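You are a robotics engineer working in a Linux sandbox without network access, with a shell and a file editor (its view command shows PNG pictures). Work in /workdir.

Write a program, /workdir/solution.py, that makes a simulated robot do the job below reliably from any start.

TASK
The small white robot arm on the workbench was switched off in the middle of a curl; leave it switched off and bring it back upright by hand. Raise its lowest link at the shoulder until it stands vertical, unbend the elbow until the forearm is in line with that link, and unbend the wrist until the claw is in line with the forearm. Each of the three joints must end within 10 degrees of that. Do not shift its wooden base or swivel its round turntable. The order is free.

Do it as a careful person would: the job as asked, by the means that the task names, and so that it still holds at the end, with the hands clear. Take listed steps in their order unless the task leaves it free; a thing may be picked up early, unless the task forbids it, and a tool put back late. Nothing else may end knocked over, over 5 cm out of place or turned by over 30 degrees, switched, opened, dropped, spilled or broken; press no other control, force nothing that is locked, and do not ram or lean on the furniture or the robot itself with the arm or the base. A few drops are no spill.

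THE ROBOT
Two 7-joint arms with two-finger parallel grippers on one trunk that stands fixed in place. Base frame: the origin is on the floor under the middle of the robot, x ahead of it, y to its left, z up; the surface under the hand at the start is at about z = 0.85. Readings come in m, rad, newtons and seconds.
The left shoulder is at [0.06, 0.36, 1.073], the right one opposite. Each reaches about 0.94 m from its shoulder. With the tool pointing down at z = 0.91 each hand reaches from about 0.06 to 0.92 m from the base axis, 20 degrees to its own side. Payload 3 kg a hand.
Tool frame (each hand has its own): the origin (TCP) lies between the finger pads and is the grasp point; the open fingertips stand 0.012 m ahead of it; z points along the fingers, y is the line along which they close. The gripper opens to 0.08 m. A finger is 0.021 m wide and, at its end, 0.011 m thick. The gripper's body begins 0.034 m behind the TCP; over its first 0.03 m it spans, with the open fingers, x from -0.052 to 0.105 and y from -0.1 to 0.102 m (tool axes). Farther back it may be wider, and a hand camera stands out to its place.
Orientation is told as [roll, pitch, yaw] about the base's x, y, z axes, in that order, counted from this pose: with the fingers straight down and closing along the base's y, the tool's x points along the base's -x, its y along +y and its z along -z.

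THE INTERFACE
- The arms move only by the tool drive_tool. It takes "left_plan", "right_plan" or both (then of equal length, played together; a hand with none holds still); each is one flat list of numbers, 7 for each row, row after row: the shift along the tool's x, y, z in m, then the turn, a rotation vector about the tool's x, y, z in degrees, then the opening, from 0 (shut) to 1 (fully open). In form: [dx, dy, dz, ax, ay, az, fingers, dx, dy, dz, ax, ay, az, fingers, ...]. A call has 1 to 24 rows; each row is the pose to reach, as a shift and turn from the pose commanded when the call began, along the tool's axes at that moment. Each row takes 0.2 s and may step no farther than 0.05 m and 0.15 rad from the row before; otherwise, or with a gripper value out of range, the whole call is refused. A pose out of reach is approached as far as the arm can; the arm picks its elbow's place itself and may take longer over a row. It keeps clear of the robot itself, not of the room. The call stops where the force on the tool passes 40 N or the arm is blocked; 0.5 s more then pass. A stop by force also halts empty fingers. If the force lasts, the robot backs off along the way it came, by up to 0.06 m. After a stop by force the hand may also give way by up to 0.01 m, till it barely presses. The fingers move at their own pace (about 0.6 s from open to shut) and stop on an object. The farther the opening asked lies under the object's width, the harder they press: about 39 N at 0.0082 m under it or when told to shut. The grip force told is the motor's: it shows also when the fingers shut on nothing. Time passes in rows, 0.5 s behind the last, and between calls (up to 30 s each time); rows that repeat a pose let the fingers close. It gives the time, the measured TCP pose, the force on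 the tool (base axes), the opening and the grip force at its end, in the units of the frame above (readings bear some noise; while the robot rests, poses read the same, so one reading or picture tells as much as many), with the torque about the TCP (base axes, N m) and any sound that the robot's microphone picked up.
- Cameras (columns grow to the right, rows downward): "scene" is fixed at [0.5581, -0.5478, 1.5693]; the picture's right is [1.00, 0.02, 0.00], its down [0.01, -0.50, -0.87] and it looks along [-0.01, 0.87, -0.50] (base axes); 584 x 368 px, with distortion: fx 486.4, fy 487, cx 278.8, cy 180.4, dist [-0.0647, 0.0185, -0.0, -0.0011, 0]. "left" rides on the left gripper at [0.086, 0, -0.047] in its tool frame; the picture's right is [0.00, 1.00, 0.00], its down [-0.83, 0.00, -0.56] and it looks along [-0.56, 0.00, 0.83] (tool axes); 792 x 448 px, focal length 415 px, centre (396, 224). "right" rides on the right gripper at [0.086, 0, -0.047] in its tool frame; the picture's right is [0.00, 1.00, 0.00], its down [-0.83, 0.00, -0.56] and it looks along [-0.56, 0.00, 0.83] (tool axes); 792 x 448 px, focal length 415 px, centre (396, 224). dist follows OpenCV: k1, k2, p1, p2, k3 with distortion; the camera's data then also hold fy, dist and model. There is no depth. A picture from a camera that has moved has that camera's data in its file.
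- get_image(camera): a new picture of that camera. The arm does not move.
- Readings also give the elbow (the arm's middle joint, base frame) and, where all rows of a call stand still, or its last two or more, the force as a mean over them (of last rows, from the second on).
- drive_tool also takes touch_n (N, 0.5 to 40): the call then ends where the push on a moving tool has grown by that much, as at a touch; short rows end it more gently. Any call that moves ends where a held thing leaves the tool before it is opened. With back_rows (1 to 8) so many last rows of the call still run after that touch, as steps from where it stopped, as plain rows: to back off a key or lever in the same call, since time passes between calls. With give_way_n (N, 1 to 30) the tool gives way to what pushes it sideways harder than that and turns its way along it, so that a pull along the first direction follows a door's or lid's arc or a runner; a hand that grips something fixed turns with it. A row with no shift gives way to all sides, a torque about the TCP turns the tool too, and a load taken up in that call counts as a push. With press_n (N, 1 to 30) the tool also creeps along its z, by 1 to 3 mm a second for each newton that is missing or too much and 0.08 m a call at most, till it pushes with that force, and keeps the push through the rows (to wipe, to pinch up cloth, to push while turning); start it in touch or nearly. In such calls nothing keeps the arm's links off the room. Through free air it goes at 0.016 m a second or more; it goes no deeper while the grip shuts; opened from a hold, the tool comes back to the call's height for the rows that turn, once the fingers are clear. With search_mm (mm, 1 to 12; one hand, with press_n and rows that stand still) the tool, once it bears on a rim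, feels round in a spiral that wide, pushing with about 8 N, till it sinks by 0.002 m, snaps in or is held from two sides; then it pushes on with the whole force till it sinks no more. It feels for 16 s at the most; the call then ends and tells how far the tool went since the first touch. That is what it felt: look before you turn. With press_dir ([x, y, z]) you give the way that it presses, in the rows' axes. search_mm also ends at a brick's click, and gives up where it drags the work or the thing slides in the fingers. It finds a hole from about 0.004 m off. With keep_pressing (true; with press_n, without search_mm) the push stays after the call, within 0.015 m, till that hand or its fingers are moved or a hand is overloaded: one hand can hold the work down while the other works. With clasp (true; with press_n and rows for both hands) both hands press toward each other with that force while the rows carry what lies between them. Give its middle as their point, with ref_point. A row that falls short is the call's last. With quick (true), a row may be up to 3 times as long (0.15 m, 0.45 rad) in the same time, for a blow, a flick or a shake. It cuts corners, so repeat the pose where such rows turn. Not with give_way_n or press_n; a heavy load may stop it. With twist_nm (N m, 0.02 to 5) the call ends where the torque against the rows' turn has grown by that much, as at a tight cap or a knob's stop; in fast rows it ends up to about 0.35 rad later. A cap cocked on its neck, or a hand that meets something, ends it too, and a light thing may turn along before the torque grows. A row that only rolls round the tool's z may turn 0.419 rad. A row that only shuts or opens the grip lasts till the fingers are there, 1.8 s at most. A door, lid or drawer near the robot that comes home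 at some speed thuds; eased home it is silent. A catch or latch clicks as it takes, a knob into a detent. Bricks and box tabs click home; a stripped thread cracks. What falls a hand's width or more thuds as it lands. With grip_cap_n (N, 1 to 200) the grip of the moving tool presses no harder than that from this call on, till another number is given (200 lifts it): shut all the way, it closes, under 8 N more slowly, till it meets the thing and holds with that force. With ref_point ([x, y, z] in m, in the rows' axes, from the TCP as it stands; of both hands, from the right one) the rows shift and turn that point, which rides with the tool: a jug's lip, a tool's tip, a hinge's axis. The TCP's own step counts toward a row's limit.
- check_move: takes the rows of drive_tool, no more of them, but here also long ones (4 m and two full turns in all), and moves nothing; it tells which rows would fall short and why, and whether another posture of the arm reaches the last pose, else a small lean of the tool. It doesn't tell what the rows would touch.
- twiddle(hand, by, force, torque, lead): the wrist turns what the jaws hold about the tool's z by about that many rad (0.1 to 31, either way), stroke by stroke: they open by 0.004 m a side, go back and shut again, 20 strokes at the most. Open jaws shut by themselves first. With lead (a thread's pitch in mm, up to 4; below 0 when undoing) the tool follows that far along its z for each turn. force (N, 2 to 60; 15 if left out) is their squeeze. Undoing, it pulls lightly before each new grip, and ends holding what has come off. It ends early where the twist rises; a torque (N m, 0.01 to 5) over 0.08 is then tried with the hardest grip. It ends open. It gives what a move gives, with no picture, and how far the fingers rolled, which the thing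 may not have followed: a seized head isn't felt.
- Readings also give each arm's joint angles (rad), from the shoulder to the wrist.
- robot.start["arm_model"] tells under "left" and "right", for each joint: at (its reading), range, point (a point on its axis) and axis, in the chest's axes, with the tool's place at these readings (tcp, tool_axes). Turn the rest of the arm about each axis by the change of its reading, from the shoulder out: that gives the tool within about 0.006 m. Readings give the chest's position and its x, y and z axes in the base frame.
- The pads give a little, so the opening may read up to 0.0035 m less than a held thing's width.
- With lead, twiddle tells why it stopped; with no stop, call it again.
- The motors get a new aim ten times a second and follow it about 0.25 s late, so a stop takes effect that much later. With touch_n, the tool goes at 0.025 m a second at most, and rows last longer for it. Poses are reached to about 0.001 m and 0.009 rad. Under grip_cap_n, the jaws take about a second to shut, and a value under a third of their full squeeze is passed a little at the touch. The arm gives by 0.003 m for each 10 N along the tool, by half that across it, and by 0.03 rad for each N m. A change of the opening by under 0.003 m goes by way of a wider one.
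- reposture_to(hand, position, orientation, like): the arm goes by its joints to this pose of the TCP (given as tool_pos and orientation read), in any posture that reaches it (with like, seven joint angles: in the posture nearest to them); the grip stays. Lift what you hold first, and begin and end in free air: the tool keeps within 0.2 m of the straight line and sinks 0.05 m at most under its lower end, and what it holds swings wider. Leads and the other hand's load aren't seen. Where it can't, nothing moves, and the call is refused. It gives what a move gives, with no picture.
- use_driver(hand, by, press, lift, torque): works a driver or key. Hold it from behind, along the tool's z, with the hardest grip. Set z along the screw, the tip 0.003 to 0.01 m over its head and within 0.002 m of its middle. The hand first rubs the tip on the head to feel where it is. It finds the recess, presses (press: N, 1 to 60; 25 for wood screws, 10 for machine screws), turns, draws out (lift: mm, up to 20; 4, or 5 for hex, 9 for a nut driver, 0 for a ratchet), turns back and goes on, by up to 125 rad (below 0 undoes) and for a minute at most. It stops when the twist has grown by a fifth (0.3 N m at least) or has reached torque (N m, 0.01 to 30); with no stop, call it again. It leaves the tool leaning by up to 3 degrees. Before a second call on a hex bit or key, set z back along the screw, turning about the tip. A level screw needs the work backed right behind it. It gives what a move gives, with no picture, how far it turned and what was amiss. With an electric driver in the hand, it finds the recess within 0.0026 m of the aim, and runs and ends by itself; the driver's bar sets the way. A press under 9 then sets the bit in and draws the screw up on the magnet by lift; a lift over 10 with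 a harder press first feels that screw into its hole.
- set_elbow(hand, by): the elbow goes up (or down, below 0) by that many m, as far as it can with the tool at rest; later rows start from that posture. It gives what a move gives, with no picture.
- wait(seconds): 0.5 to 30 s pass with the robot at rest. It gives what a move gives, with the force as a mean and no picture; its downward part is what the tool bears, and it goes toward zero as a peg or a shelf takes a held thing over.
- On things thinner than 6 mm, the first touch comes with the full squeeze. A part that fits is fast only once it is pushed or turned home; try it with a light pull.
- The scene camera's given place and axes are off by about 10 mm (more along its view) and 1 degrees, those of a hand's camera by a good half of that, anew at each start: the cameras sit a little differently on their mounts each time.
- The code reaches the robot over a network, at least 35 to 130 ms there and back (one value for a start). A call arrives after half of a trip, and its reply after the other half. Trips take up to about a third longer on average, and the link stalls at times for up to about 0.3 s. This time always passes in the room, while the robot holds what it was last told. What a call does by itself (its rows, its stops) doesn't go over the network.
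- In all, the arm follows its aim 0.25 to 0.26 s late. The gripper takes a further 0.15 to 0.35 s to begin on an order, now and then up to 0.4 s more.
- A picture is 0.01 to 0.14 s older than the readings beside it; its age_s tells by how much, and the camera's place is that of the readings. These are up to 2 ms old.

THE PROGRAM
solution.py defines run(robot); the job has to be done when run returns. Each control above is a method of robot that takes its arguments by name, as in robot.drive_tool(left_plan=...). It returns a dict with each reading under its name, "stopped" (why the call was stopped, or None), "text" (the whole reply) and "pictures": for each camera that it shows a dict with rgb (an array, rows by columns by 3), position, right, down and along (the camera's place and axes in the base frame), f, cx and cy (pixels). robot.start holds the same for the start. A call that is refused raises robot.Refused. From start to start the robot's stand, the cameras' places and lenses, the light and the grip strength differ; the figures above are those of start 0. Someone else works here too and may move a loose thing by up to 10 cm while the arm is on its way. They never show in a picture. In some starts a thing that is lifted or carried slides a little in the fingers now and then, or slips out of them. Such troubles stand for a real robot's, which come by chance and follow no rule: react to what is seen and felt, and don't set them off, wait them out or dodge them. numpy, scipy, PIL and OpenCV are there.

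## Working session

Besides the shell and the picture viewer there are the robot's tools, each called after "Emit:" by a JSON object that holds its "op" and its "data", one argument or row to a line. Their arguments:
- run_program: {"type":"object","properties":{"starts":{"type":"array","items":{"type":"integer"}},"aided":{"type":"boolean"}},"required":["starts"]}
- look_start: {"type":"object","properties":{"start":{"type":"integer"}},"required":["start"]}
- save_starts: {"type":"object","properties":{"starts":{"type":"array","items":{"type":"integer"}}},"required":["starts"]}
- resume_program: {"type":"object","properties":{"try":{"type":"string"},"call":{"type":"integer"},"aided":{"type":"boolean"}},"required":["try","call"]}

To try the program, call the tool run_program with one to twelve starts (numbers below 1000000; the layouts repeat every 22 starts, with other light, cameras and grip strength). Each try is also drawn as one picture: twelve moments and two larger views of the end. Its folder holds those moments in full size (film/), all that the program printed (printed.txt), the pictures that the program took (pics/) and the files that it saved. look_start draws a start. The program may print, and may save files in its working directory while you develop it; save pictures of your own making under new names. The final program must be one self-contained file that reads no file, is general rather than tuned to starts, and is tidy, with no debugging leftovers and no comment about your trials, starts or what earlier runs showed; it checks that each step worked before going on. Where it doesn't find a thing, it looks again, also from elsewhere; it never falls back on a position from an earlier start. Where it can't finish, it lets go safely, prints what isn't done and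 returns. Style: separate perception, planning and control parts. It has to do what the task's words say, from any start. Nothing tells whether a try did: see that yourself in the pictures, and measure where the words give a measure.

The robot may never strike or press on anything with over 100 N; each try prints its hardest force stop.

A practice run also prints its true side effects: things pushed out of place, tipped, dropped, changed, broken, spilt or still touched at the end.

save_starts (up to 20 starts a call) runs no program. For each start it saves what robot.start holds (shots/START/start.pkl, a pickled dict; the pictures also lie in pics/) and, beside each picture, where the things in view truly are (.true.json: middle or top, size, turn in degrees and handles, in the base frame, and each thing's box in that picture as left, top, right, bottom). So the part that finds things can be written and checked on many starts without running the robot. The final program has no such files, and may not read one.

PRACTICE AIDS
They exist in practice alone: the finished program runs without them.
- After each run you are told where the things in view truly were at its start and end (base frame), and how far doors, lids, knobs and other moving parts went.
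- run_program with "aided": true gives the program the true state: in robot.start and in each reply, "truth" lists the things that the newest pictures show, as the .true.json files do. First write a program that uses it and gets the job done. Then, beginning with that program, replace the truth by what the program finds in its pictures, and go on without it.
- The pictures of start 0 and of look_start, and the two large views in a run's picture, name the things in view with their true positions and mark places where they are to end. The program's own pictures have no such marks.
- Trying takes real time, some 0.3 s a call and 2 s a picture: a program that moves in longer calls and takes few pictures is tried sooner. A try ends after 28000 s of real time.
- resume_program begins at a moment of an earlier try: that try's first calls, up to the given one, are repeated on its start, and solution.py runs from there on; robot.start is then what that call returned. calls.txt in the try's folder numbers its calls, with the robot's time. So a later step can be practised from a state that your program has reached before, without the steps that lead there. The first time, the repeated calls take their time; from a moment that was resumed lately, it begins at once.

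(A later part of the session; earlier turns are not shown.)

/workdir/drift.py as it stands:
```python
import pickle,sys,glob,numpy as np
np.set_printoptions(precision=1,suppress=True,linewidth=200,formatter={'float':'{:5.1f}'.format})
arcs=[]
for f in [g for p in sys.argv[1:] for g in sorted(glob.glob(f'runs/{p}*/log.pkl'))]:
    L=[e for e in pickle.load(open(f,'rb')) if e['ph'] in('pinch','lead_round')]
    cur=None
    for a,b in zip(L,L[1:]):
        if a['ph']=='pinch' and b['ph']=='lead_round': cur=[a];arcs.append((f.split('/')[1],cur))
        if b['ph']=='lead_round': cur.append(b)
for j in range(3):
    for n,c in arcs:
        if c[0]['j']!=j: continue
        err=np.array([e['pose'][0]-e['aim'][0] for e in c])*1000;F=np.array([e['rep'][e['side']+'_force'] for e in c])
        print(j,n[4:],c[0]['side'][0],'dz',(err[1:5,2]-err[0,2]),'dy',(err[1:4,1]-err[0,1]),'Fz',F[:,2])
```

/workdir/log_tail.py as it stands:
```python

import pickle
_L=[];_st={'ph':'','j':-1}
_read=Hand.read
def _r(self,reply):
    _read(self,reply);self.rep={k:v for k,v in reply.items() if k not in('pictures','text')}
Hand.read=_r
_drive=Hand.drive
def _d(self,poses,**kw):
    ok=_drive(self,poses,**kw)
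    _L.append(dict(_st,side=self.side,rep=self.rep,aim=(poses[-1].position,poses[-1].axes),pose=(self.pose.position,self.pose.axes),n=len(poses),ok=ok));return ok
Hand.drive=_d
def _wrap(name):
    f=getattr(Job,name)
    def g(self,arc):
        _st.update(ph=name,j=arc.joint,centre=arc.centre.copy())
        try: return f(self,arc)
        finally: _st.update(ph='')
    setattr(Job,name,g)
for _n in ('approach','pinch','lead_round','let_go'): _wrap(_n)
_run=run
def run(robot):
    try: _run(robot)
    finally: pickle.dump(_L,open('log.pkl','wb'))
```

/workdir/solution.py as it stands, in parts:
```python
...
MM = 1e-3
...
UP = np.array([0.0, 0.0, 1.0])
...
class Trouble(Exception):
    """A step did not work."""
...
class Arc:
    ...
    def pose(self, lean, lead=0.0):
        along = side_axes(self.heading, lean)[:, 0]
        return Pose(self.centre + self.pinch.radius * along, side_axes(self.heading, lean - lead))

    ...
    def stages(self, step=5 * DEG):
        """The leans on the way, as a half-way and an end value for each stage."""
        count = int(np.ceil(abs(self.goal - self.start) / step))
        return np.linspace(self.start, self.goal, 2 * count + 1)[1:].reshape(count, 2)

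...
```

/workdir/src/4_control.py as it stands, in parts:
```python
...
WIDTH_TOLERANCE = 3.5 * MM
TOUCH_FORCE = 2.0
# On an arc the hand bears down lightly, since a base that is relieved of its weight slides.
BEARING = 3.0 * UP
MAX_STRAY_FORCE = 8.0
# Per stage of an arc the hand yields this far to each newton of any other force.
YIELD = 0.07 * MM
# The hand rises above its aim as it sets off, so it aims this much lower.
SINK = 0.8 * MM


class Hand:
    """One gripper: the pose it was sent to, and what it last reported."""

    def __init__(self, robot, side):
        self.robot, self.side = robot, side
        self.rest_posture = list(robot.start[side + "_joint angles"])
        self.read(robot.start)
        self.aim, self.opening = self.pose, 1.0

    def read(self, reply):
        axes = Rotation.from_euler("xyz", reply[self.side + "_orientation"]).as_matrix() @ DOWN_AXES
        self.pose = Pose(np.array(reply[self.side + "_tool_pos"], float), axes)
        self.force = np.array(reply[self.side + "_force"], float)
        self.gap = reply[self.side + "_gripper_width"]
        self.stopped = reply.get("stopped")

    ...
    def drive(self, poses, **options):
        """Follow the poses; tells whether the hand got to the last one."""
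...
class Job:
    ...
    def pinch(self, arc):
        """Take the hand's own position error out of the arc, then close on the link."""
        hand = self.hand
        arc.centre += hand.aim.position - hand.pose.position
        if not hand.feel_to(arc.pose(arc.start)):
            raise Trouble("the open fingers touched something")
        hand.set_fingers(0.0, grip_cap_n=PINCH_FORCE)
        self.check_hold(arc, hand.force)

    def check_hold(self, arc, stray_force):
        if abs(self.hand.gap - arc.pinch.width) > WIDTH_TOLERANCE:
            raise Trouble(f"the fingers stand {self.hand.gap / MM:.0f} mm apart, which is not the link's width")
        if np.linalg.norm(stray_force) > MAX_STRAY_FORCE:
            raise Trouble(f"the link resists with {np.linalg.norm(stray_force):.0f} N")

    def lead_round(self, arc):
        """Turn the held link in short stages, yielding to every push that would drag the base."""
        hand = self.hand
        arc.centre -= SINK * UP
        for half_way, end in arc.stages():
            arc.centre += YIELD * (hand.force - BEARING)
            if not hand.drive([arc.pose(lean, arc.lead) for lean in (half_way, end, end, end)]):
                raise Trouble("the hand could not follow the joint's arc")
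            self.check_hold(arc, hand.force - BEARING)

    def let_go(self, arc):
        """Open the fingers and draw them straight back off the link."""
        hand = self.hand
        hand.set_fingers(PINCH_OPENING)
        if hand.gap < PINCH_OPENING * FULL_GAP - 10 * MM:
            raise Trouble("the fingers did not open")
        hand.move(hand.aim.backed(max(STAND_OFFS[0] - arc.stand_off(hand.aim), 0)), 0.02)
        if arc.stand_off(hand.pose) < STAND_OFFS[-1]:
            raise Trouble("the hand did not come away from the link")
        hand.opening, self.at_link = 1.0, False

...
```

Emit:
{"op": "run_program", "data": {
  "starts": [17390,18455,19562,22843,26172,23958,25067,7308,11876]
}}

```text
start 17390: the program ran to its end; ended at 183 s after 100 calls; force stops 0; side effects: none; picture: runs/017_start17390/film.png
truly, at the start (base frame, m): upper arm link middle [0.67, -0.072, 1.0], turned to 35.0 degrees (shut -90.0, open 90.0); forearm link middle [0.67, 0.011, 1.039], turned to 60.0 degrees (shut -75.0, open 105.0); wrist link middle [0.671, 0.078, 1.013], turned to 50.0 degrees (shut -90.0, open 90.0); long nylon spacer middle [0.864, 0.087, 1.197], turned -90.0 degrees; claw finger middle [0.659, 0.096, 0.987], slid to 0.0 (shut 0.0, open 0.017); large parts bin middle [0.907, 0.075, 1.211], turned -90.0 degrees; small parts bin middle [0.924, 0.205, 1.183], turned -90.0 degrees
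truly, at the end (base frame, m): upper arm link middle [0.67, -0.109, 1.012], turned to 0.5 degrees (shut -90.0, open 90.0); forearm link middle [0.67, -0.108, 1.117], turned to -0.2 degrees (shut -75.0, open 105.0); wrist link middle [0.671, -0.108, 1.196], turned to -0.1 degrees (shut -90.0, open 90.0); claw finger middle [0.659, -0.108, 1.227], slid to 0.0 (shut 0.0, open 0.017); arm power switch middle [0.578, -0.037, 0.89], slid to 0.0 (shut 0.0, open 0.014)
truly, parts that move: upper arm link turns from -90 (shut) to 90 (open) degrees: 35 at the start, -0 to 35 on the way, 0.5 at the end; forearm link turns from -75 (shut) to 105 (open) degrees: 60 at the start, -0.3 to 60.4 on the way, -0.2 at the end; wrist link turns from -90 (shut) to 90 (open) degrees: 50 at the start, -0.1 to 51.5 on the way, -0.1 at the end; claw finger slides from 0 (shut) to 17 (open) mm: 0 at the start, 0 to 0 on the way, 0 at the end; arm power switch slides from 0 (shut) to 14 (open) mm: 0 at the start, 0 to 0 on the way, 0 at the end; curl key slides from 0 (shut) to 2 (open) mm: -0 at the start, -0 to -0 on the way, -0 at the end; home key slides from 0 (shut) to 2 (open) mm: -0 at the start, -0 to -0 on the way, -0 at the end; grip key slides from 0 (shut) to 2 (open) mm: -0 at the start, -0 to -0 on the way, -0 at the end
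At the wrist, the link resists with 10 N; looking again.
Done: the shoulder is +0.6 degrees from straight.
Done: the elbow is -0.3 degrees from straight.
Done: the wrist is +0.2 degrees from straight.
The base is 0.4 mm from where it was found, and the turntable has turned by -0.3 degrees.

start 18455: the program ran to its end; ended at 158 s after 86 calls; force stops 0; side effects: none; picture: runs/017_start18455/film.png
truly, at the start (base frame, m): upper arm link middle [0.67, -0.021, 1.0], turned to 35.0 degrees (shut -90.0, open 90.0); forearm link middle [0.67, 0.061, 1.039], turned to 60.0 degrees (shut -75.0, open 105.0); wrist link middle [0.671, 0.128, 1.013], turned to 50.0 degrees (shut -90.0, open 90.0); claw finger middle [0.659, 0.146, 0.987], slid to 0.0 (shut 0.0, open 0.017); long nylon spacer middle [0.864, 0.137, 1.197], turned -90.0 degrees; hex bolt middle [0.888, 0.125, 1.186], turned 88.0 degrees
truly, at the end (base frame, m): upper arm link middle [0.67, -0.059, 1.012], turned to 0.6 degrees (shut -90.0, open 90.0); forearm link middle [0.67, -0.058, 1.117], turned to 0.6 degrees (shut -75.0, open 105.0); wrist link middle [0.671, -0.056, 1.196], turned to 0.4 degrees (shut -90.0, open 90.0); claw finger middle [0.659, -0.055, 1.227], slid to 0.0 (shut 0.0, open 0.017); arm power switch middle [0.578, 0.013, 0.89], slid to 0.0 (shut 0.0, open 0.014); curl key middle [0.579, -0.033, 0.884], slid to -0.0 (shut 0.0, open 0.002); home key middle [0.579, -0.06, 0.884], slid to -0.0 (shut 0.0, open 0.002)
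truly, parts that move: upper arm link turns from -90 (shut) to 90 (open) degrees: 35 at the start, 0.2 to 35.5 on the way, 0.6 at the end; forearm link turns from -75 (shut) to 105 (open) degrees: 60 at the start, 0.6 to 60.4 on the way, 0.6 at the end; wrist link turns from -90 (shut) to 90 (open) degrees: 50 at the start, 0.4 to 51.3 on the way, 0.4 at the end; claw finger slides from 0 (shut) to 17 (open) mm: 0 at the start, 0 to 0 on the way, 0 at the end; arm power switch slides from 0 (shut) to 14 (open) mm: 0 at the start, 0 to 0 on the way, 0 at the end; curl key slides from 0 (shut) to 2 (open) mm: -0 at the start, -0 to -0 on the way, -0 at the end; home key slides from 0 (shut) to 2 (open) mm: -0 at the start, -0 to -0 on the way, -0 at the end; turn dial turns from -70 (shut) to 70 (open) degrees: 0 at the start, 0 to 0 on the way, 0 at the end
Done: the shoulder is +0.6 degrees from straight.
Done: the elbow is +0.7 degrees from straight.
Done: the wrist is +0.7 degrees from straight.
The base is 0.5 mm from where it was found, and the turntable has turned by -1.5 degrees.

start 19562: the program ran to its end; ended at 156 s after 86 calls; force stops 0; side effects: none; picture: runs/017_start19562/film.png
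truly, at the start (base frame, m): upper arm link middle [0.67, -0.071, 1.0], turned to 35.0 degrees (shut -90.0, open 90.0); forearm link middle [0.67, 0.011, 1.039], turned to 60.0 degrees (shut -75.0, open 105.0); wrist link middle [0.671, 0.078, 1.013], turned to 50.0 degrees (shut -90.0, open 90.0); long nylon spacer middle [0.864, 0.087, 1.197], turned -90.0 degrees; claw finger middle [0.659, 0.096, 0.987], slid to 0.0 (shut 0.0, open 0.017); large parts bin middle [0.907, 0.075, 1.211], turned -90.0 degrees
truly, at the end (base frame, m): upper arm link middle [0.67, -0.11, 1.012], turned to 0.3 degrees (shut -90.0, open 90.0); forearm link middle [0.67, -0.109, 1.117], turned to -0.3 degrees (shut -75.0, open 105.0); wrist link middle [0.671, -0.109, 1.196], turned to 0.3 degrees (shut -90.0, open 90.0); claw finger middle [0.659, -0.109, 1.227], slid to 0.0 (shut 0.0, open 0.017); arm power switch middle [0.578, -0.037, 0.89], slid to 0.0 (shut 0.0, open 0.014)
truly, parts that move: upper arm link turns from -90 (shut) to 90 (open) degrees: 35 at the start, 0.1 to 35 on the way, 0.3 at the end; forearm link turns from -75 (shut) to 105 (open) degrees: 60 at the start, -0.3 to 60.4 on the way, -0.3 at the end; wrist link turns from -90 (shut) to 90 (open) degrees: 50 at the start, 0.3 to 51.2 on the way, 0.3 at the end; claw finger slides from 0 (shut) to 17 (open) mm: 0 at the start, 0 to 0 on the way, 0 at the end; arm power switch slides from 0 (shut) to 14 (open) mm: 0 at the start, 0 to 0 on the way, 0 at the end; curl key slides from 0 (shut) to 2 (open) mm: -0 at the start, -0 to -0 on the way, -0 at the end; home key slides from 0 (shut) to 2 (open) mm: -0 at the start, -0 to -0 on the way, -0 at the end; grip key slides from 0 (shut) to 2 (open)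 mm: -0 at the start, -0 to -0 on the way, -0 at the end
Done: the shoulder is +0.4 degrees from straight.
Done: the elbow is -0.3 degrees from straight.
Done: the wrist is +0.4 degrees from straight.
The base is 0.5 mm from where it was found, and the turntable has turned by -0.6 degrees.

start 22843: the program ran to its end; ended at 186 s after 100 calls; force stops 0; side effects: none; picture: runs/017_start22843/film.png
truly, at the start (base frame, m): upper arm link middle [0.67, -0.072, 1.0], turned to 35.0 degrees (shut -90.0, open 90.0); forearm link middle [0.67, 0.011, 1.039], turned to 60.0 degrees (shut -75.0, open 105.0); wrist link middle [0.671, 0.078, 1.013], turned to 50.0 degrees (shut -90.0, open 90.0); claw finger middle [0.659, 0.096, 0.987], slid to 0.0 (shut 0.0, open 0.017)
truly, at the end (base frame, m): upper arm link middle [0.671, -0.11, 1.012], turned to -0.5 degrees (shut -90.0, open 90.0); forearm link middle [0.671, -0.111, 1.117], turned to 0.3 degrees (shut -75.0, open 105.0); wrist link middle [0.671, -0.111, 1.196], turned to 0.2 degrees (shut -90.0, open 90.0); claw finger middle [0.66, -0.111, 1.227], slid to 0.0 (shut 0.0, open 0.017); arm power switch middle [0.578, -0.037, 0.89], slid to 0.0 (shut 0.0, open 0.014)
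truly, parts that move: upper arm link turns from -90 (shut) to 90 (open) degrees: 35 at the start, -0.5 to 35 on the way, -0.5 at the end; forearm link turns from -75 (shut) to 105 (open) degrees: 60 at the start, 0.3 to 60.4 on the way, 0.3 at the end; wrist link turns from -90 (shut) to 90 (open) degrees: 50 at the start, 0.2 to 51.2 on the way, 0.2 at the end; claw finger slides from 0 (shut) to 17 (open) mm: 0 at the start, 0 to 0 on the way, 0 at the end; arm power switch slides from 0 (shut) to 14 (open) mm: 0 at the start, 0 to 0 on the way, 0 at the end; curl key slides from 0 (shut) to 2 (open) mm: -0 at the start, -0 to -0 on the way, -0 at the end; home key slides from 0 (shut) to 2 (open) mm: -0 at the start, -0 to -0 on the way, -0 at the end; turn dial turns from -70 (shut) to 70 (open) degrees: 0 at the start, 0 to 0 on the way, -0 at the end
At the wrist, the link resists with 8 N; looking again.
Done: the shoulder is -0.3 degrees from straight.
Done: the elbow is +0.2 degrees from straight.
Done: the wrist is +0.6 degrees from straight.
The base is 0.7 mm from where it was found, and the turntable has turned by -0.8 degrees.

start 26172: the program ran to its end; ended at 158 s after 86 calls; force stops 0; side effects: none; picture: runs/017_start26172/film.png
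truly, at the start (base frame, m): upper arm link middle [0.67, -0.021, 1.0], turned to 35.0 degrees (shut -90.0, open 90.0); forearm link middle [0.67, 0.061, 1.039], turned to 60.0 degrees (shut -75.0, open 105.0); wrist link middle [0.671, 0.128, 1.013], turned to 50.0 degrees (shut -90.0, open 90.0); long nylon spacer middle [0.864, 0.137, 1.197], turned -90.0 degrees; claw finger middle [0.659, 0.146, 0.987], slid to 0.0 (shut 0.0, open 0.017); turn dial middle [0.573, -0.125, 0.893], turned to 0.0 degrees (shut -70.0, open 70.0)
truly, at the end (base frame, m): upper arm link middle [0.67, -0.06, 1.012], turned to -0.2 degrees (shut -90.0, open 90.0); forearm link middle [0.67, -0.06, 1.117], turned to 0.4 degrees (shut -75.0, open 105.0); wrist link middle [0.671, -0.06, 1.196], turned to 0.4 degrees (shut -90.0, open 90.0); claw finger middle [0.659, -0.059, 1.227], slid to 0.0 (shut 0.0, open 0.017); arm power switch middle [0.578, 0.013, 0.89], slid to 0.0 (shut 0.0, open 0.014); curl key middle [0.579, -0.033, 0.884], slid to -0.0 (shut 0.0, open 0.002); home key middle [0.579, -0.06, 0.884], slid to -0.0 (shut 0.0, open 0.002)
truly, parts that move: upper arm link turns from -90 (shut) to 90 (open) degrees: 35 at the start, -0.3 to 35 on the way, -0.2 at the end; forearm link turns from -75 (shut) to 105 (open) degrees: 60 at the start, 0.4 to 60.4 on the way, 0.4 at the end; wrist link turns from -90 (shut) to 90 (open) degrees: 50 at the start, 0.4 to 51.5 on the way, 0.4 at the end; claw finger slides from 0 (shut) to 17 (open) mm: 0 at the start, 0 to 0 on the way, 0 at the end; turn dial turns from -70 (shut) to 70 (open) degrees: 0 at the start, 0 to 0 on the way, 0 at the end; arm power switch slides from 0 (shut) to 14 (open) mm: 0 at the start,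 0 to 0 on the way, 0 at the end; curl key slides from 0 (shut) to 2 (open) mm: -0 at the start, -0 to -0 on the way, -0 at the end; home key slides from 0 (shut) to 2 (open) mm: -0 at the start, -0 to -0 on the way, -0 at the end
Done: the shoulder is -0.0 degrees from straight.
Done: the elbow is +0.2 degrees from straight.
Done: the wrist is +0.9 degrees from straight.
The base is 0.3 mm from where it was found, and the turntable has turned by -0.5 degrees.

start 23958: the program ran to its end; ended at 159 s after 86 calls; force stops 0; side effects: none; picture: runs/017_start23958/film.png
truly, at the start (base frame, m): upper arm link middle [0.67, 0.029, 1.0], turned to 35.0 degrees (shut -90.0, open 90.0); forearm link middle [0.67, 0.111, 1.039], turned to 60.0 degrees (shut -75.0, open 105.0); wrist link middle [0.671, 0.178, 1.013], turned to 50.0 degrees (shut -90.0, open 90.0); long nylon spacer middle [0.864, 0.187, 1.197], turned -90.0 degrees; hex bolt middle [0.888, 0.175, 1.186], turned 88.0 degrees; claw finger middle [0.659, 0.196, 0.987], slid to 0.0 (shut 0.0, open 0.017); large parts bin middle [0.907, 0.175, 1.211], turned -90.0 degrees; hex bolt middle [0.912, 0.176, 1.187], turned -95.0 degrees; small parts bin middle [0.924, 0.306, 1.183], turned -90.0 degrees
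truly, at the end (base frame, m): upper arm link middle [0.67, -0.009, 1.012], turned to 1.0 degrees (shut -90.0, open 90.0); forearm link middle [0.67, -0.007, 1.117], turned to 0.0 degrees (shut -75.0, open 105.0); wrist link middle [0.671, -0.005, 1.196], turned to 0.1 degrees (shut -90.0, open 90.0); claw finger middle [0.659, -0.005, 1.227], slid to 0.0 (shut 0.0, open 0.017); turn dial middle [0.573, -0.075, 0.893], turned to 0.0 degrees (shut -70.0, open 70.0); arm power switch middle [0.578, 0.063, 0.89], slid to 0.0 (shut 0.0, open 0.014); home key middle [0.579, -0.01, 0.884], slid to -0.0 (shut 0.0, open 0.002); curl key middle [0.579, 0.017, 0.884], slid to -0.0 (shut 0.0, open 0.002); grip key middle [0.579, -0.037, 0.884], slid to -0.0 (shut 0.0, open 0.002); arm turntable middle [0.67, -0.01, 0.923], turned to -0.8 degrees (shut -135.0, open 135.0)
truly, parts that move: upper arm link turns from -90 (shut) to 90 (open) degrees: 35 at the start, 0.5 to 36 on the way, 1 at the end; forearm link turns from -75 (shut) to 105 (open) degrees: 60 at the start, 0 to 60.5 on the way, 0 at the end; wrist link turns from -90 (shut) to 90 (open) degrees: 50 at the start, 0.1 to 51.4 on the way, 0.1 at the end; claw finger slides from 0 (shut) to 17 (open) mm: 0 at the start, 0 to 0 on the way, 0 at the end; turn dial turns from -70 (shut) to 70 (open) degrees: 0 at the start, 0 to 0 on the way, 0 at the end; arm power switch slides from 0 (shut) to 14 (open) mm: 0 at the start, 0 to 0 on the way, 0 at the end; home key slides from 0 (shut) to 2 (open) mm: -0 at the start, -0 to -0 on the way, -0 at the end; curl key slides from 0 (shut) to 2 (open) mm: -0 at the start, -0 to -0 on the way, -0 at the end
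Done: the shoulder is +1.2 degrees from straight.
Done: the elbow is -0.0 degrees from straight.
Done: the wrist is +0.5 degrees from straight.
The base is 0.4 mm from where it was found, and the turntable has turned by -1.0 degrees.

start 25067: the program ran to its end; ended at 160 s after 86 calls; force stops 0; side effects: none; picture: runs/017_start25067/film.png
truly, at the start (base frame, m): upper arm link middle [0.67, 0.028, 1.0], turned to 35.0 degrees (shut -90.0, open 90.0); forearm link middle [0.67, 0.111, 1.039], turned to 60.0 degrees (shut -75.0, open 105.0); wrist link middle [0.671, 0.178, 1.013], turned to 50.0 degrees (shut -90.0, open 90.0); long nylon spacer middle [0.864, 0.187, 1.197], turned -90.0 degrees; claw finger middle [0.659, 0.196, 0.987], slid to 0.0 (shut 0.0, open 0.017); hex bolt middle [0.888, 0.175, 1.186], turned 88.0 degrees; large parts bin middle [0.907, 0.175, 1.211], turned -90.0 degrees; hex bolt middle [0.912, 0.176, 1.187], turned -95.0 degrees; small parts bin middle [0.924, 0.305, 1.183], turned -90.0 degrees; hex bolt middle [0.934, 0.174, 1.187], turned 93.0 degrees
truly, at the end (base frame, m): upper arm link middle [0.67, -0.009, 1.012], turned to 0.9 degrees (shut -90.0, open 90.0); forearm link middle [0.67, -0.007, 1.117], turned to 0.5 degrees (shut -75.0, open 105.0); wrist link middle [0.671, -0.005, 1.196], turned to -0.1 degrees (shut -90.0, open 90.0); claw finger middle [0.659, -0.004, 1.227], slid to 0.0 (shut 0.0, open 0.017); turn dial middle [0.573, -0.075, 0.893], turned to 0.0 degrees (shut -70.0, open 70.0); arm power switch middle [0.578, 0.063, 0.89], slid to 0.0 (shut 0.0, open 0.014); home key middle [0.579, -0.01, 0.884], slid to -0.0 (shut 0.0, open 0.002); curl key middle [0.579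, 0.017, 0.884], slid to -0.0 (shut 0.0, open 0.002); grip key middle [0.579, -0.037, 0.884], slid to -0.0 (shut 0.0, open 0.002)
truly, parts that move: upper arm link turns from -90 (shut) to 90 (open) degrees: 35 at the start, 0.7 to 35 on the way, 0.9 at the end; forearm link turns from -75 (shut) to 105 (open) degrees: 60 at the start, 0.5 to 60.9 on the way, 0.5 at the end; wrist link turns from -90 (shut) to 90 (open) degrees: 50 at the start, -0.1 to 52 on the way, -0.1 at the end; claw finger slides from 0 (shut) to 17 (open) mm: 0 at the start, 0 to 0 on the way, 0 at the end; turn dial turns from -70 (shut) to 70 (open) degrees: 0 at the start, 0 to 0 on the way, 0 at the end; arm power switch slides from 0 (shut) to 14 (open) mm: 0 at the start, 0 to 0 on the way, 0 at the end; home key slides from 0 (shut) to 2 (open) mm: -0 at the start, -0 to -0 on the way, -0 at the end; curl key slides from 0 (shut) to 2 (open) mm: -0 at the start, -0 to -0 on the way, -0 at the end
Done: the shoulder is +1.1 degrees from straight.
Done: the elbow is +0.4 degrees from straight.
Done: the wrist is +0.5 degrees from straight.
The base is 0.5 mm from where it was found, and the turntable has turned by -0.2 degrees.

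start 7308: the program ran to its end; ended at 156 s after 86 calls; force stops 0; side effects: none; picture: runs/017_start7308/film.png
truly, at the start (base frame, m): upper arm link middle [0.67, -0.071, 1.0], turned to 35.0 degrees (shut -90.0, open 90.0); forearm link middle [0.67, 0.011, 1.039], turned to 60.0 degrees (shut -75.0, open 105.0); wrist link middle [0.671, 0.078, 1.013], turned to 50.0 degrees (shut -90.0, open 90.0); claw finger middle [0.659, 0.096, 0.987], slid to 0.0 (shut 0.0, open 0.017); long nylon spacer middle [0.864, 0.087, 1.197], turned -90.0 degrees; turn dial middle [0.573, -0.175, 0.893], turned to 0.0 degrees (shut -70.0, open 70.0)
truly, at the end (base frame, m): upper arm link middle [0.67, -0.108, 1.012], turned to 1.3 degrees (shut -90.0, open 90.0); forearm link middle [0.67, -0.106, 1.117], turned to -0.1 degrees (shut -75.0, open 105.0); wrist link middle [0.671, -0.105, 1.196], turned to -0.1 degrees (shut -90.0, open 90.0); claw finger middle [0.659, -0.104, 1.227], slid to 0.0 (shut 0.0, open 0.017); arm power switch middle [0.578, -0.037, 0.89], slid to 0.0 (shut 0.0, open 0.014)
truly, parts that move: upper arm link turns from -90 (shut) to 90 (open) degrees: 35 at the start, 0 to 35 on the way, 1.3 at the end; forearm link turns from -75 (shut) to 105 (open) degrees: 60 at the start, -0.1 to 60.3 on the way, -0.1 at the end; wrist link turns from -90 (shut) to 90 (open) degrees: 50 at the start, -0.1 to 51.5 on the way, -0.1 at the end; claw finger slides from 0 (shut) to 17 (open) mm: 0 at the start, 0 to 0 on the way, 0 at the end; turn dial turns from -70 (shut) to 70 (open) degrees: 0 at the start, 0 to 0 on the way, -0 at the end; arm power switch slides from 0 (shut) to 14 (open) mm: 0 at the start, 0 to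 0 on the way, 0 at the end; curl key slides from 0 (shut) to 2 (open) mm: -0 at the start, -0 to -0 on the way, -0 at the end; home key slides from 0 (shut) to 2 (open) mm: -0 at the start, -0 to -0 on the way, -0 at the end
Done: the shoulder is +1.4 degrees from straight.
Done: the elbow is -0.1 degrees from straight.
Done: the wrist is +0.5 degrees from straight.
The base is 0.5 mm from where it was found, and the turntable has turned by -0.4 degrees.

start 11876: the program ran to its end; ended at 186 s after 100 calls; force stops 0; side effects: none; picture: runs/017_start11876/film.png
truly, at the start (base frame, m): upper arm link middle [0.67, -0.022, 1.0], turned to 35.0 degrees (shut -90.0, open 90.0); forearm link middle [0.67, 0.061, 1.039], turned to 60.0 degrees (shut -75.0, open 105.0); wrist link middle [0.671, 0.128, 1.013], turned to 50.0 degrees (shut -90.0, open 90.0); long nylon spacer middle [0.864, 0.137, 1.197], turned -90.0 degrees; short linear bearing middle [0.873, 0.478, 1.168], turned -91.0 degrees; hex bolt middle [0.888, 0.125, 1.186], turned 88.0 degrees; small parts bin middle [0.924, 0.255, 1.183], turned -90.0 degrees; claw finger middle [0.659, 0.146, 0.987], slid to 0.0 (shut 0.0, open 0.017); large parts bin middle [0.907, 0.125, 1.211], turned -90.0 degrees; hex bolt middle [0.912, 0.126, 1.187], turned -95.0 degrees; large parts bin middle [0.907, 0.493, 1.168], turned -90.0 degrees; ball bearing middle [0.915, 0.515, 1.179], turned -13.0 degrees; hex bolt middle [0.934, 0.124, 1.187], turned 93.0 degrees; ball bearing middle [0.914, 0.514, 1.167], turned -24.0 degrees; hex nut middle [0.904, 0.389, 1.064], turned 12.0 degrees; long linear bearing middle [0.947, 0.472, 1.181], turned -89.0 degrees
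truly, at the end (base frame, m): upper arm link middle [0.67, -0.06, 1.012], turned to -0.4 degrees (shut -90.0, open 90.0); forearm link middle [0.67, -0.06, 1.117], turned to 0.9 degrees (shut -75.0, open 105.0); wrist link middle [0.671, -0.059, 1.196], turned to 0.0 degrees (shut -90.0, open 90.0); claw finger middle [0.659, -0.059, 1.227], slid to 0.0 (shut 0.0, open 0.017); arm power switch middle [0.578, 0.014, 0.89], slid to 0.0 (shut 0.0, open 0.014); curl key middle [0.579, -0.032, 0.884], slid to -0.0 (shut 0.0, open 0.002); home key middle [0.579, -0.059, 0.884], slid to -0.0 (shut 0.0, open 0.002)
truly, parts that move: upper arm link turns from -90 (shut) to 90 (open) degrees: 35 at the start, -0.7 to 35 on the way, -0.4 at the end; forearm link turns from -75 (shut) to 105 (open) degrees: 60 at the start, 0.9 to 60.3 on the way, 0.9 at the end; wrist link turns from -90 (shut) to 90 (open) degrees: 50 at the start, 0 to 51.3 on the way, 0 at the end; claw finger slides from 0 (shut) to 17 (open) mm: 0 at the start, 0 to 0 on the way, 0 at the end; arm power switch slides from 0 (shut) to 14 (open) mm: 0 at the start, 0 to 0 on the way, 0 at the end; curl key slides from 0 (shut) to 2 (open) mm: -0 at the start, -0 to -0 on the way, -0 at the end; home key slides from 0 (shut) to 2 (open) mm: -0 at the start, -0 to -0 on the way, -0 at the end; grip key slides from 0 (shut) to 2 (open) mm: -0 at the start, -0 to -0 on the way, -0 at the end
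At the wrist, the link resists with 8 N; looking again.
Done: the shoulder is -0.3 degrees from straight.
Done: the elbow is +0.9 degrees from straight.
Done: the wrist is +0.7 degrees from straight.
The base is 0.3 mm from where it was found, and the turntable has turned by -0.6 degrees.
```

```bash
cd /workdir && cat src/*.py > solution.py && python drift.py 017
```

```text
0 start11876 l dz [  1.3   0.9   1.2   0.8] dy [ -0.4   0.4  -0.0] Fz [ -0.2   4.0   1.8   3.7   3.5   2.2   1.9   5.4   6.1]
0 start17390 l dz [  1.1   0.8   0.9   1.3] dy [ -0.8  -0.4  -0.6] Fz [ -0.6   3.7   1.5   1.5   3.2   6.6   5.1   2.9   3.1]
0 start18455 l dz [  1.4   1.6   1.5   1.7] dy [  0.3   0.3   0.4] Fz [ -0.3   3.4   4.0   1.2   2.4   3.2   4.5   4.6   4.5]
0 start19562 l dz [  1.8   0.9   1.2   1.0] dy [ -1.0   0.1  -0.1] Fz [ -0.3   3.6   3.4   4.0   3.6   2.6   3.8   3.9   3.6]
0 start22843 l dz [  1.5   1.2   1.3   1.5] dy [ -0.5  -0.3   0.1] Fz [  0.5   4.4   2.2   2.9   2.4   4.1   4.7   1.5   2.9]
0 start23958 r dz [  1.5   1.4   1.4   1.5] dy [  0.0   0.3   0.2] Fz [  0.0   3.5   4.1   3.8   3.9   2.8   0.9   1.8   2.6]
0 start25067 r dz [  0.9   1.1   0.8   0.8] dy [  0.7   0.5   0.8] Fz [ -0.3   3.2   4.2   3.6   2.9   3.9   6.0   3.0   4.0]
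0 start26172 l dz [  1.7   1.6   1.4   1.5] dy [ -0.2   0.5   0.1] Fz [  0.1   3.4   3.5   2.3   2.4   3.9   4.3   5.1   2.4]
0 start7308 l dz [  2.0   1.7   1.5   1.4] dy [ -0.8  -0.6  -0.3] Fz [ -0.7   4.4   2.3   2.3   5.5   3.8   3.1   1.5   4.6]
1 start11876 l dz [  1.4   0.8   0.5   0.8] dy [ -0.2  -0.4  -0.4] Fz [ -1.8   3.0   2.5   5.4   2.2   4.0   2.4   3.0   2.5   3.4   2.2   0.7   0.6   3.1]
1 start17390 l dz [  1.8   1.8   2.3   2.0] dy [ -0.8  -0.1  -0.3] Fz [ -1.5  -2.3  -1.4   1.5   1.9   2.4   3.3   2.3   2.9   4.4   4.7   4.4   3.9   4.0]
1 start18455 l dz [  1.9   1.8   1.3   1.7] dy [  0.3   0.4   0.2] Fz [ -1.8  -1.2   2.4   2.0   3.0   3.1   2.4   3.1   5.0   3.8   4.6   3.8   3.3   1.2]
1 start19562 l dz [  1.1   0.7   0.7   0.9] dy [  0.7   0.7   0.9] Fz [  0.4   2.5   3.2   0.7   1.7  -0.7   1.3   2.0   4.2   0.8   2.4   3.4   1.3   1.0]
1 start22843 l dz [  1.8   1.4   1.4   1.6] dy [ -0.3  -0.3  -0.3] Fz [ -1.1  -0.5  -1.9   1.8   2.4   3.3   3.5   3.4   3.5   3.5   4.1   4.1   3.0   3.8]
1 start23958 r dz [  1.5   1.3   1.1   1.3] dy [ -0.5  -0.6  -0.9] Fz [  0.0   3.1   3.9   4.3   5.8   4.7   2.3   4.0   4.3   5.0   2.8   5.2   3.4   3.3]
1 start25067 r dz [  1.3   1.4   1.4   1.3] dy [ -0.1  -0.3  -0.1] Fz [ -0.7   4.4   3.3   2.6   4.4   3.8   2.5   2.5   4.2   5.0   4.3   2.8   3.3   5.1]
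1 start26172 l dz [  2.1   2.0   2.0   2.1] dy [ -0.4   0.2  -0.1] Fz [ -1.2  -1.9  -0.1  -1.7  -1.3   0.9   3.1   1.7   3.0   3.3   4.1   3.3   3.8   3.4]
1 start7308 l dz [  1.0   1.2   1.2   1.2] dy [ -0.3  -1.4  -1.5] Fz [ -0.1   3.3   4.0   3.9   2.8   5.1   4.8   5.1   3.9   4.4   4.6   4.7   3.7   2.4]
2 start11876 l dz [  1.0   1.5] dy [  0.8   0.7] Fz [ -1.7  -2.7  -5.0]
2 start11876 l dz [  1.2   1.1   1.4   1.5] dy [ -0.1   0.1   0.3] Fz [  0.1   2.2   1.4   3.1   5.1   4.1   4.1   0.9   3.1   0.7]
2 start17390 l dz [  1.3] dy [  1.2] Fz [  0.2  -7.0]
2 start17390 l dz [  1.2   1.8   1.7   1.8] dy [  0.2  -0.0   0.8] Fz [ -0.4  -0.5   1.2   3.3   3.1   3.3   2.7   1.3   1.6   0.4   2.7]
2 start18455 l dz [  1.3   1.2   1.4   1.3] dy [  0.0  -0.5  -1.4] Fz [ -0.6   3.3   3.5   1.3   1.6   1.5   2.1   1.8   1.2   3.2   4.1   0.3]
2 start19562 l dz [  1.0   1.1   1.2   1.3] dy [ -0.6  -1.0  -0.8] Fz [  0.4   1.3   3.3   1.3   3.4   4.2   2.5   1.5   3.0   2.8   3.4   3.1]
2 start22843 l dz [  1.6   1.8] dy [  0.8   0.4] Fz [ -2.1   0.2  -5.3]
2 start22843 l dz [  0.8   1.3   1.1   1.2] dy [  0.7  -0.2   0.5] Fz [ -0.1   2.5   2.9   3.7   4.8   3.3   2.5   3.6   3.9   2.5]
2 start23958 r dz [  1.0   0.6   0.7   0.4] dy [ -1.2   0.1  -0.3] Fz [  2.7   4.9   4.0   4.8   3.2   4.1   2.5   2.7   4.6   3.4   1.2   2.7]
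2 start25067 r dz [  1.5   1.1   1.4   1.3] dy [ -0.2  -0.0   0.5] Fz [  0.3   4.5   2.3   4.9   2.5   4.4   3.3   3.4   4.4   4.5   4.0   3.3]
2 start26172 l dz [  0.9   1.2   1.3   1.9] dy [ -0.3  -0.6  -1.3] Fz [  0.3   2.9   1.6   1.0   1.9   4.1   3.3   2.5   0.7   0.3   1.8   2.8]
2 start7308 l dz [  0.9   1.4   1.8   2.1] dy [  0.3   1.3   1.9] Fz [  0.3  -1.5  -2.7   0.5   2.2   4.7   2.5   2.6   4.9   3.6   3.7   3.0]
```

```bash
cd /workdir && python - <<'EOF'
c=open('src/4_control.py').read()
old=c[c.index("    def check_hold("):c.index("    def let_go(")]
new='''    def check_hold(self, arc, stray_force):
        if abs(self.hand.gap - arc.pinch.width) > WIDTH_TOLERANCE:
            raise Trouble(f"the fingers stand {self.hand.gap / MM:.0f} mm apart, which is not the link's width")
        if stray_force > MAX_STRAY_FORCE:
            raise Trouble(f"the link resists with {stray_force:.0f} N")

    def follow(self, arc, leans):
        """Take the held link through the leans, yielding to the stray force; tells what is left of it."""
        arc.centre += YIELD * (self.hand.force - BEARING)
        if not self.hand.drive([arc.pose(lean, arc.lead) for lean in leans]):
            raise Trouble("the hand could not follow the joint's arc")
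        return np.linalg.norm(self.hand.force - BEARING)

    def lead_round(self, arc):
        """Turn the held link in short stages, pausing to ease off any push that would drag the base."""
        arc.centre -= SINK * UP
        for half_way, end in arc.stages():
            stray_force = self.follow(arc, (half_way, end, end, end))
            for _ in range(MAX_EASINGS):
                if stray_force > EASY_FORCE:
                    stray_force = self.follow(arc, (end, end, end))
            self.check_hold(arc, stray_force)

'''
c=c.replace(old,new)
c=c.replace("self.check_hold(arc, hand.force)\n","self.check_hold(arc, np.linalg.norm(hand.force))\n")
old=c[c.index("# On an arc the hand bears"):c.index("\n\nclass Hand")]
new='''# On an arc the hand bears down lightly, since a base that is relieved of its weight slides.
BEARING = 3.0 * UP
# Any other force is stray: the hand yields to it (m/N), pauses for it, or lets go.
YIELD = 0.07 * MM
EASY_FORCE = 4.0
MAX_EASINGS = 3
MAX_STRAY_FORCE = 8.0
# The hand rises above its aim as it sets off, so it aims this much lower.
SINK = 0.8 * MM
'''
c=c.replace(old,new)
open('src/4_control.py','w').write(c)
EOF
sed -n 1,25p src/4_control.py; cat src/*.py log_tail.py > solution.py; python -c "import solution"
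```

```text
# ---------------------------------------------------------------------------
# Control
# ---------------------------------------------------------------------------

MAX_ROWS = 24
FULL_GAP = 0.08
PINCH_OPENING = 0.75
PINCH_FORCE = 22
WIDTH_TOLERANCE = 3.5 * MM
TOUCH_FORCE = 2.0
# On an arc the hand bears down lightly, since a base that is relieved of its weight slides.
BEARING = 3.0 * UP
# Any other force is stray: the hand yields to it (m/N), pauses for it, or lets go.
YIELD = 0.07 * MM
EASY_FORCE = 4.0
MAX_EASINGS = 3
MAX_STRAY_FORCE = 8.0
# The hand rises above its aim as it sets off, so it aims this much lower.
SINK = 0.8 * MM


class Hand:
    """One gripper: the pose it was sent to, and what it last reported."""

    def __init__(self, robot, side):
```

Emit:
{"op": "run_program", "data": {
  "starts": [17390,19562,22843,26172,11876,7308]
}}

```text
start 17390: the program ran to its end; ended at 164 s after 97 calls; force stops 0; side effects: none; picture: runs/018_start17390/film.png
truly, at the start (base frame, m): upper arm link middle [0.67, -0.072, 1.0], turned to 35.0 degrees (shut -90.0, open 90.0); forearm link middle [0.67, 0.011, 1.039], turned to 60.0 degrees (shut -75.0, open 105.0); wrist link middle [0.671, 0.078, 1.013], turned to 50.0 degrees (shut -90.0, open 90.0); long nylon spacer middle [0.864, 0.087, 1.197], turned -90.0 degrees; claw finger middle [0.659, 0.096, 0.987], slid to 0.0 (shut 0.0, open 0.017); large parts bin middle [0.907, 0.075, 1.211], turned -90.0 degrees; small parts bin middle [0.924, 0.205, 1.183], turned -90.0 degrees
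truly, at the end (base frame, m): upper arm link middle [0.67, -0.108, 1.012], turned to 2.1 degrees (shut -90.0, open 90.0); forearm link middle [0.67, -0.104, 1.117], turned to -0.2 degrees (shut -75.0, open 105.0); wrist link middle [0.671, -0.101, 1.196], turned to -0.2 degrees (shut -90.0, open 90.0); claw finger middle [0.659, -0.1, 1.227], slid to 0.0 (shut 0.0, open 0.017); arm power switch middle [0.578, -0.037, 0.89], slid to 0.0 (shut 0.0, open 0.014)
truly, parts that move: upper arm link turns from -90 (shut) to 90 (open) degrees: 35 at the start, 0.5 to 35 on the way, 2.1 at the end; forearm link turns from -75 (shut) to 105 (open) degrees: 60 at the start, -0.2 to 60.6 on the way, -0.2 at the end; wrist link turns from -90 (shut) to 90 (open) degrees: 50 at the start, -0.2 to 51.4 on the way, -0.2 at the end; claw finger slides from 0 (shut) to 17 (open) mm: 0 at the start, 0 to 0 on the way, 0 at the end; arm power switch slides from 0 (shut) to 14 (open) mm: 0 at the start, 0 to 0 on the way, 0 at the end; curl key slides from 0 (shut) to 2 (open) mm: -0 at the start, -0 to -0 on the way, -0 at the end; home key slides from 0 (shut) to 2 (open) mm: -0 at the start, -0 to -0 on the way, -0 at the end; grip key slides from 0 (shut) to 2 (open) mm: -0 at the start, -0 to -0 on the way, -0 at the end
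Done: the shoulder is +2.3 degrees from straight.
Done: the elbow is -0.4 degrees from straight.
Done: the wrist is +0.2 degrees from straight.
The base is 0.6 mm from where it was found, and the turntable has turned by -0.1 degrees.

start 19562: the program ran to its end; ended at 157 s after 87 calls; force stops 0; side effects: none; picture: runs/018_start19562/film.png
truly, at the start (base frame, m): upper arm link middle [0.67, -0.071, 1.0], turned to 35.0 degrees (shut -90.0, open 90.0); forearm link middle [0.67, 0.011, 1.039], turned to 60.0 degrees (shut -75.0, open 105.0); wrist link middle [0.671, 0.078, 1.013], turned to 50.0 degrees (shut -90.0, open 90.0); long nylon spacer middle [0.864, 0.087, 1.197], turned -90.0 degrees; claw finger middle [0.659, 0.096, 0.987], slid to 0.0 (shut 0.0, open 0.017); large parts bin middle [0.907, 0.075, 1.211], turned -90.0 degrees
truly, at the end (base frame, m): upper arm link middle [0.67, -0.11, 1.012], turned to -0.2 degrees (shut -90.0, open 90.0); forearm link middle [0.67, -0.11, 1.117], turned to 1.1 degrees (shut -75.0, open 105.0); wrist link middle [0.671, -0.108, 1.196], turned to 0.4 degrees (shut -90.0, open 90.0); claw finger middle [0.659, -0.107, 1.227], slid to 0.0 (shut 0.0, open 0.017); arm power switch middle [0.578, -0.037, 0.89], slid to 0.0 (shut 0.0, open 0.014)
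truly, parts that move: upper arm link turns from -90 (shut) to 90 (open) degrees: 35 at the start, -0.3 to 35 on the way, -0.2 at the end; forearm link turns from -75 (shut) to 105 (open) degrees: 60 at the start, 1 to 60.5 on the way, 1.1 at the end; wrist link turns from -90 (shut) to 90 (open) degrees: 50 at the start, 0.4 to 51.2 on the way, 0.4 at the end; claw finger slides from 0 (shut) to 17 (open) mm: 0 at the start, 0 to 0 on the way, 0 at the end; arm power switch slides from 0 (shut) to 14 (open) mm: 0 at the start, 0 to 0 on the way, 0 at the end; curl key slides from 0 (shut) to 2 (open) mm: -0 at the start, -0 to -0 on the way, -0 at the end; home key slides from 0 (shut) to 2 (open) mm: -0 at the start, -0 to -0 on the way, -0 at the end; turn dial turns from -70 (shut) to 70 (open) degrees: 0 at the start, 0 to 0 on the way, 0 at the end
Done: the shoulder is -0.1 degrees from straight.
Done: the elbow is +1.0 degrees from straight.
Done: the wrist is +0.6 degrees from straight.
The base is 0.2 mm from where it was found, and the turntable has turned by -0.3 degrees.

start 22843: the program ran to its end; ended at 160 s after 87 calls; force stops 0; side effects: none; picture: runs/018_start22843/film.png
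truly, at the start (base frame, m): upper arm link middle [0.67, -0.072, 1.0], turned to 35.0 degrees (shut -90.0, open 90.0); forearm link middle [0.67, 0.011, 1.039], turned to 60.0 degrees (shut -75.0, open 105.0); wrist link middle [0.671, 0.078, 1.013], turned to 50.0 degrees (shut -90.0, open 90.0); claw finger middle [0.659, 0.096, 0.987], slid to 0.0 (shut 0.0, open 0.017)
truly, at the end (base frame, m): upper arm link middle [0.67, -0.11, 1.012], turned to 0.3 degrees (shut -90.0, open 90.0); forearm link middle [0.67, -0.109, 1.117], turned to 0.4 degrees (shut -75.0, open 105.0); wrist link middle [0.671, -0.108, 1.196], turned to -0.3 degrees (shut -90.0, open 90.0); claw finger middle [0.659, -0.107, 1.227], slid to 0.0 (shut 0.0, open 0.017); arm power switch middle [0.578, -0.037, 0.89], slid to 0.0 (shut 0.0, open 0.014)
truly, parts that move: upper arm link turns from -90 (shut) to 90 (open) degrees: 35 at the start, -0.4 to 35 on the way, 0.3 at the end; forearm link turns from -75 (shut) to 105 (open) degrees: 60 at the start, 0.4 to 60.4 on the way, 0.4 at the end; wrist link turns from -90 (shut) to 90 (open) degrees: 50 at the start, -0.3 to 51.3 on the way, -0.3 at the end; claw finger slides from 0 (shut) to 17 (open) mm: 0 at the start, 0 to 0 on the way, 0 at the end; arm power switch slides from 0 (shut) to 14 (open) mm: 0 at the start, 0 to 0 on the way, 0 at the end; curl key slides from 0 (shut) to 2 (open) mm: -0 at the start, -0 to -0 on the way, -0 at the end; home key slides from 0 (shut) to 2 (open) mm: -0 at the start, -0 to -0 on the way, -0 at the end; turn dial turns from -70 (shut) to 70 (open) degrees: 0 at the start, 0 to 0 on the way, 0 at the end
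Done: the shoulder is +0.5 degrees from straight.
Done: the elbow is +0.3 degrees from straight.
Done: the wrist is +0.2 degrees from straight.
The base is 0.4 mm from where it was found, and the turntable has turned by -0.0 degrees.

start 26172: the program ran to its end; ended at 165 s after 90 calls; force stops 0; side effects: none; picture: runs/018_start26172/film.png
truly, at the start (base frame, m): upper arm link middle [0.67, -0.021, 1.0], turned to 35.0 degrees (shut -90.0, open 90.0); forearm link middle [0.67, 0.061, 1.039], turned to 60.0 degrees (shut -75.0, open 105.0); wrist link middle [0.671, 0.128, 1.013], turned to 50.0 degrees (shut -90.0, open 90.0); long nylon spacer middle [0.864, 0.137, 1.197], turned -90.0 degrees; claw finger middle [0.659, 0.146, 0.987], slid to 0.0 (shut 0.0, open 0.017); turn dial middle [0.573, -0.125, 0.893], turned to 0.0 degrees (shut -70.0, open 70.0)
truly, at the end (base frame, m): upper arm link middle [0.671, -0.06, 1.012], turned to 0.0 degrees (shut -90.0, open 90.0); forearm link middle [0.671, -0.059, 1.117], turned to 0.4 degrees (shut -75.0, open 105.0); wrist link middle [0.671, -0.059, 1.196], turned to 0.1 degrees (shut -90.0, open 90.0); claw finger middle [0.66, -0.058, 1.227], slid to 0.0 (shut 0.0, open 0.017); arm power switch middle [0.579, 0.013, 0.89], slid to 0.0 (shut 0.0, open 0.014); curl key middle [0.58, -0.033, 0.884], slid to -0.0 (shut 0.0, open 0.002)
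truly, parts that move: upper arm link turns from -90 (shut) to 90 (open) degrees: 35 at the start, -0.4 to 35 on the way, 0 at the end; forearm link turns from -75 (shut) to 105 (open) degrees: 60 at the start, 0.4 to 60.3 on the way, 0.4 at the end; wrist link turns from -90 (shut) to 90 (open) degrees: 50 at the start, 0.1 to 51.3 on the way, 0.1 at the end; claw finger slides from 0 (shut) to 17 (open) mm: 0 at the start, 0 to 0 on the way, 0 at the end; turn dial turns from -70 (shut) to 70 (open) degrees: 0 at the start, 0 to 0 on the way, -0 at the end; arm power switch slides from 0 (shut) to 14 (open) mm: 0 at the start, 0 to 0 on the way, 0 at the end; curl key slides from 0 (shut) to 2 (open) mm: -0 at the start, -0 to -0 on the way, -0 at the end; home key slides from 0 (shut) to 2 (open) mm: -0 at the start, -0 to -0 on the way, -0 at the end
Done: the shoulder is +0.3 degrees from straight.
Done: the elbow is +0.4 degrees from straight.
Done: the wrist is +0.3 degrees from straight.
The base is 0.6 mm from where it was found, and the turntable has turned by -0.7 degrees.

start 11876: the program ran to its end; ended at 163 s after 93 calls; force stops 0; side effects: none; picture: runs/018_start11876/film.png
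truly, at the start (base frame, m): upper arm link middle [0.67, -0.022, 1.0], turned to 35.0 degrees (shut -90.0, open 90.0); forearm link middle [0.67, 0.061, 1.039], turned to 60.0 degrees (shut -75.0, open 105.0); wrist link middle [0.671, 0.128, 1.013], turned to 50.0 degrees (shut -90.0, open 90.0); long nylon spacer middle [0.864, 0.137, 1.197], turned -90.0 degrees; short linear bearing middle [0.873, 0.478, 1.168], turned -91.0 degrees; hex bolt middle [0.888, 0.125, 1.186], turned 88.0 degrees; small parts bin middle [0.924, 0.255, 1.183], turned -90.0 degrees; claw finger middle [0.659, 0.146, 0.987], slid to 0.0 (shut 0.0, open 0.017); large parts bin middle [0.907, 0.125, 1.211], turned -90.0 degrees; hex bolt middle [0.912, 0.126, 1.187], turned -95.0 degrees; large parts bin middle [0.907, 0.493, 1.168], turned -90.0 degrees; ball bearing middle [0.915, 0.515, 1.179], turned -13.0 degrees; hex bolt middle [0.934, 0.124, 1.187], turned 93.0 degrees; ball bearing middle [0.914, 0.514, 1.167], turned -24.0 degrees; hex nut middle [0.904, 0.389, 1.064], turned 12.0 degrees; long linear bearing middle [0.947, 0.472, 1.181], turned -89.0 degrees
truly, at the end (base frame, m): upper arm link middle [0.67, -0.06, 1.012], turned to -0.4 degrees (shut -90.0, open 90.0); forearm link middle [0.67, -0.06, 1.117], turned to 1.4 degrees (shut -75.0, open 105.0); wrist link middle [0.67, -0.058, 1.196], turned to -0.5 degrees (shut -90.0, open 90.0); claw finger middle [0.659, -0.058, 1.227], slid to 0.0 (shut 0.0, open 0.017); arm power switch middle [0.578, 0.013, 0.89], slid to 0.0 (shut 0.0, open 0.014); curl key middle [0.579, -0.033, 0.884], slid to -0.0 (shut 0.0, open 0.002); home key middle [0.579, -0.06, 0.884], slid to -0.0 (shut 0.0, open 0.002)
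truly, parts that move: upper arm link turns from -90 (shut) to 90 (open) degrees: 35 at the start, -1.1 to 35 on the way, -0.4 at the end; forearm link turns from -75 (shut) to 105 (open) degrees: 60 at the start, 1.3 to 60.4 on the way, 1.4 at the end; wrist link turns from -90 (shut) to 90 (open) degrees: 50 at the start, -0.5 to 51.7 on the way, -0.5 at the end; claw finger slides from 0 (shut) to 17 (open) mm: 0 at the start, 0 to 0 on the way, 0 at the end; arm power switch slides from 0 (shut) to 14 (open) mm: 0 at the start, 0 to 0 on the way, 0 at the end; curl key slides from 0 (shut) to 2 (open) mm: -0 at the start, -0 to -0 on the way, -0 at the end; home key slides from 0 (shut) to 2 (open) mm: -0 at the start, -0 to -0 on the way, -0 at the end; grip key slides from 0 (shut) to 2 (open) mm: -0 at the start, -0 to -0 on the way, -0 at the end
Done: the shoulder is -0.0 degrees from straight.
Done: the elbow is +1.1 degrees from straight.
Done: the wrist is +0.3 degrees from straight.
The base is 0.5 mm from where it was found, and the turntable has turned by +0.5 degrees.

start 7308: the program ran to its end; ended at 157 s after 86 calls; force stops 0; side effects: none; picture: runs/018_start7308/film.png
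truly, at the start (base frame, m): upper arm link middle [0.67, -0.071, 1.0], turned to 35.0 degrees (shut -90.0, open 90.0); forearm link middle [0.67, 0.011, 1.039], turned to 60.0 degrees (shut -75.0, open 105.0); wrist link middle [0.671, 0.078, 1.013], turned to 50.0 degrees (shut -90.0, open 90.0); claw finger middle [0.659, 0.096, 0.987], slid to 0.0 (shut 0.0, open 0.017); long nylon spacer middle [0.864, 0.087, 1.197], turned -90.0 degrees; turn dial middle [0.573, -0.175, 0.893], turned to 0.0 degrees (shut -70.0, open 70.0)
truly, at the end (base frame, m): upper arm link middle [0.67, -0.108, 1.012], turned to 1.6 degrees (shut -90.0, open 90.0); forearm link middle [0.67, -0.106, 1.117], turned to -0.9 degrees (shut -75.0, open 105.0); wrist link middle [0.671, -0.105, 1.196], turned to -0.3 degrees (shut -90.0, open 90.0); claw finger middle [0.659, -0.105, 1.227], slid to 0.0 (shut 0.0, open 0.017); arm power switch middle [0.578, -0.037, 0.89], slid to 0.0 (shut 0.0, open 0.014)
truly, parts that move: upper arm link turns from -90 (shut) to 90 (open) degrees: 35 at the start, 0.2 to 35 on the way, 1.6 at the end; forearm link turns from -75 (shut) to 105 (open) degrees: 60 at the start, -1 to 60.4 on the way, -0.9 at the end; wrist link turns from -90 (shut) to 90 (open) degrees: 50 at the start, -0.3 to 51.2 on the way, -0.3 at the end; claw finger slides from 0 (shut) to 17 (open) mm: 0 at the start, 0 to 0 on the way, 0 at the end; turn dial turns from -70 (shut) to 70 (open) degrees: 0 at the start, 0 to 0 on the way, 0 at the end; arm power switch slides from 0 (shut) to 14 (open) mm: 0 at the start, 0 to 0 on the way, 0 at the end; curl key slides from 0 (shut) to 2 (open) mm: -0 at the start, -0 to -0 on the way, -0 at the end; home key slides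 from 0 (shut) to 2 (open) mm: -0 at the start, -0 to -0 on the way, -0 at the end
Done: the shoulder is +1.6 degrees from straight.
Done: the elbow is -0.9 degrees from straight.
Done: the wrist is +0.3 degrees from straight.
The base is 0.1 mm from where it was found, and the turntable has turned by -0.3 degrees.
```

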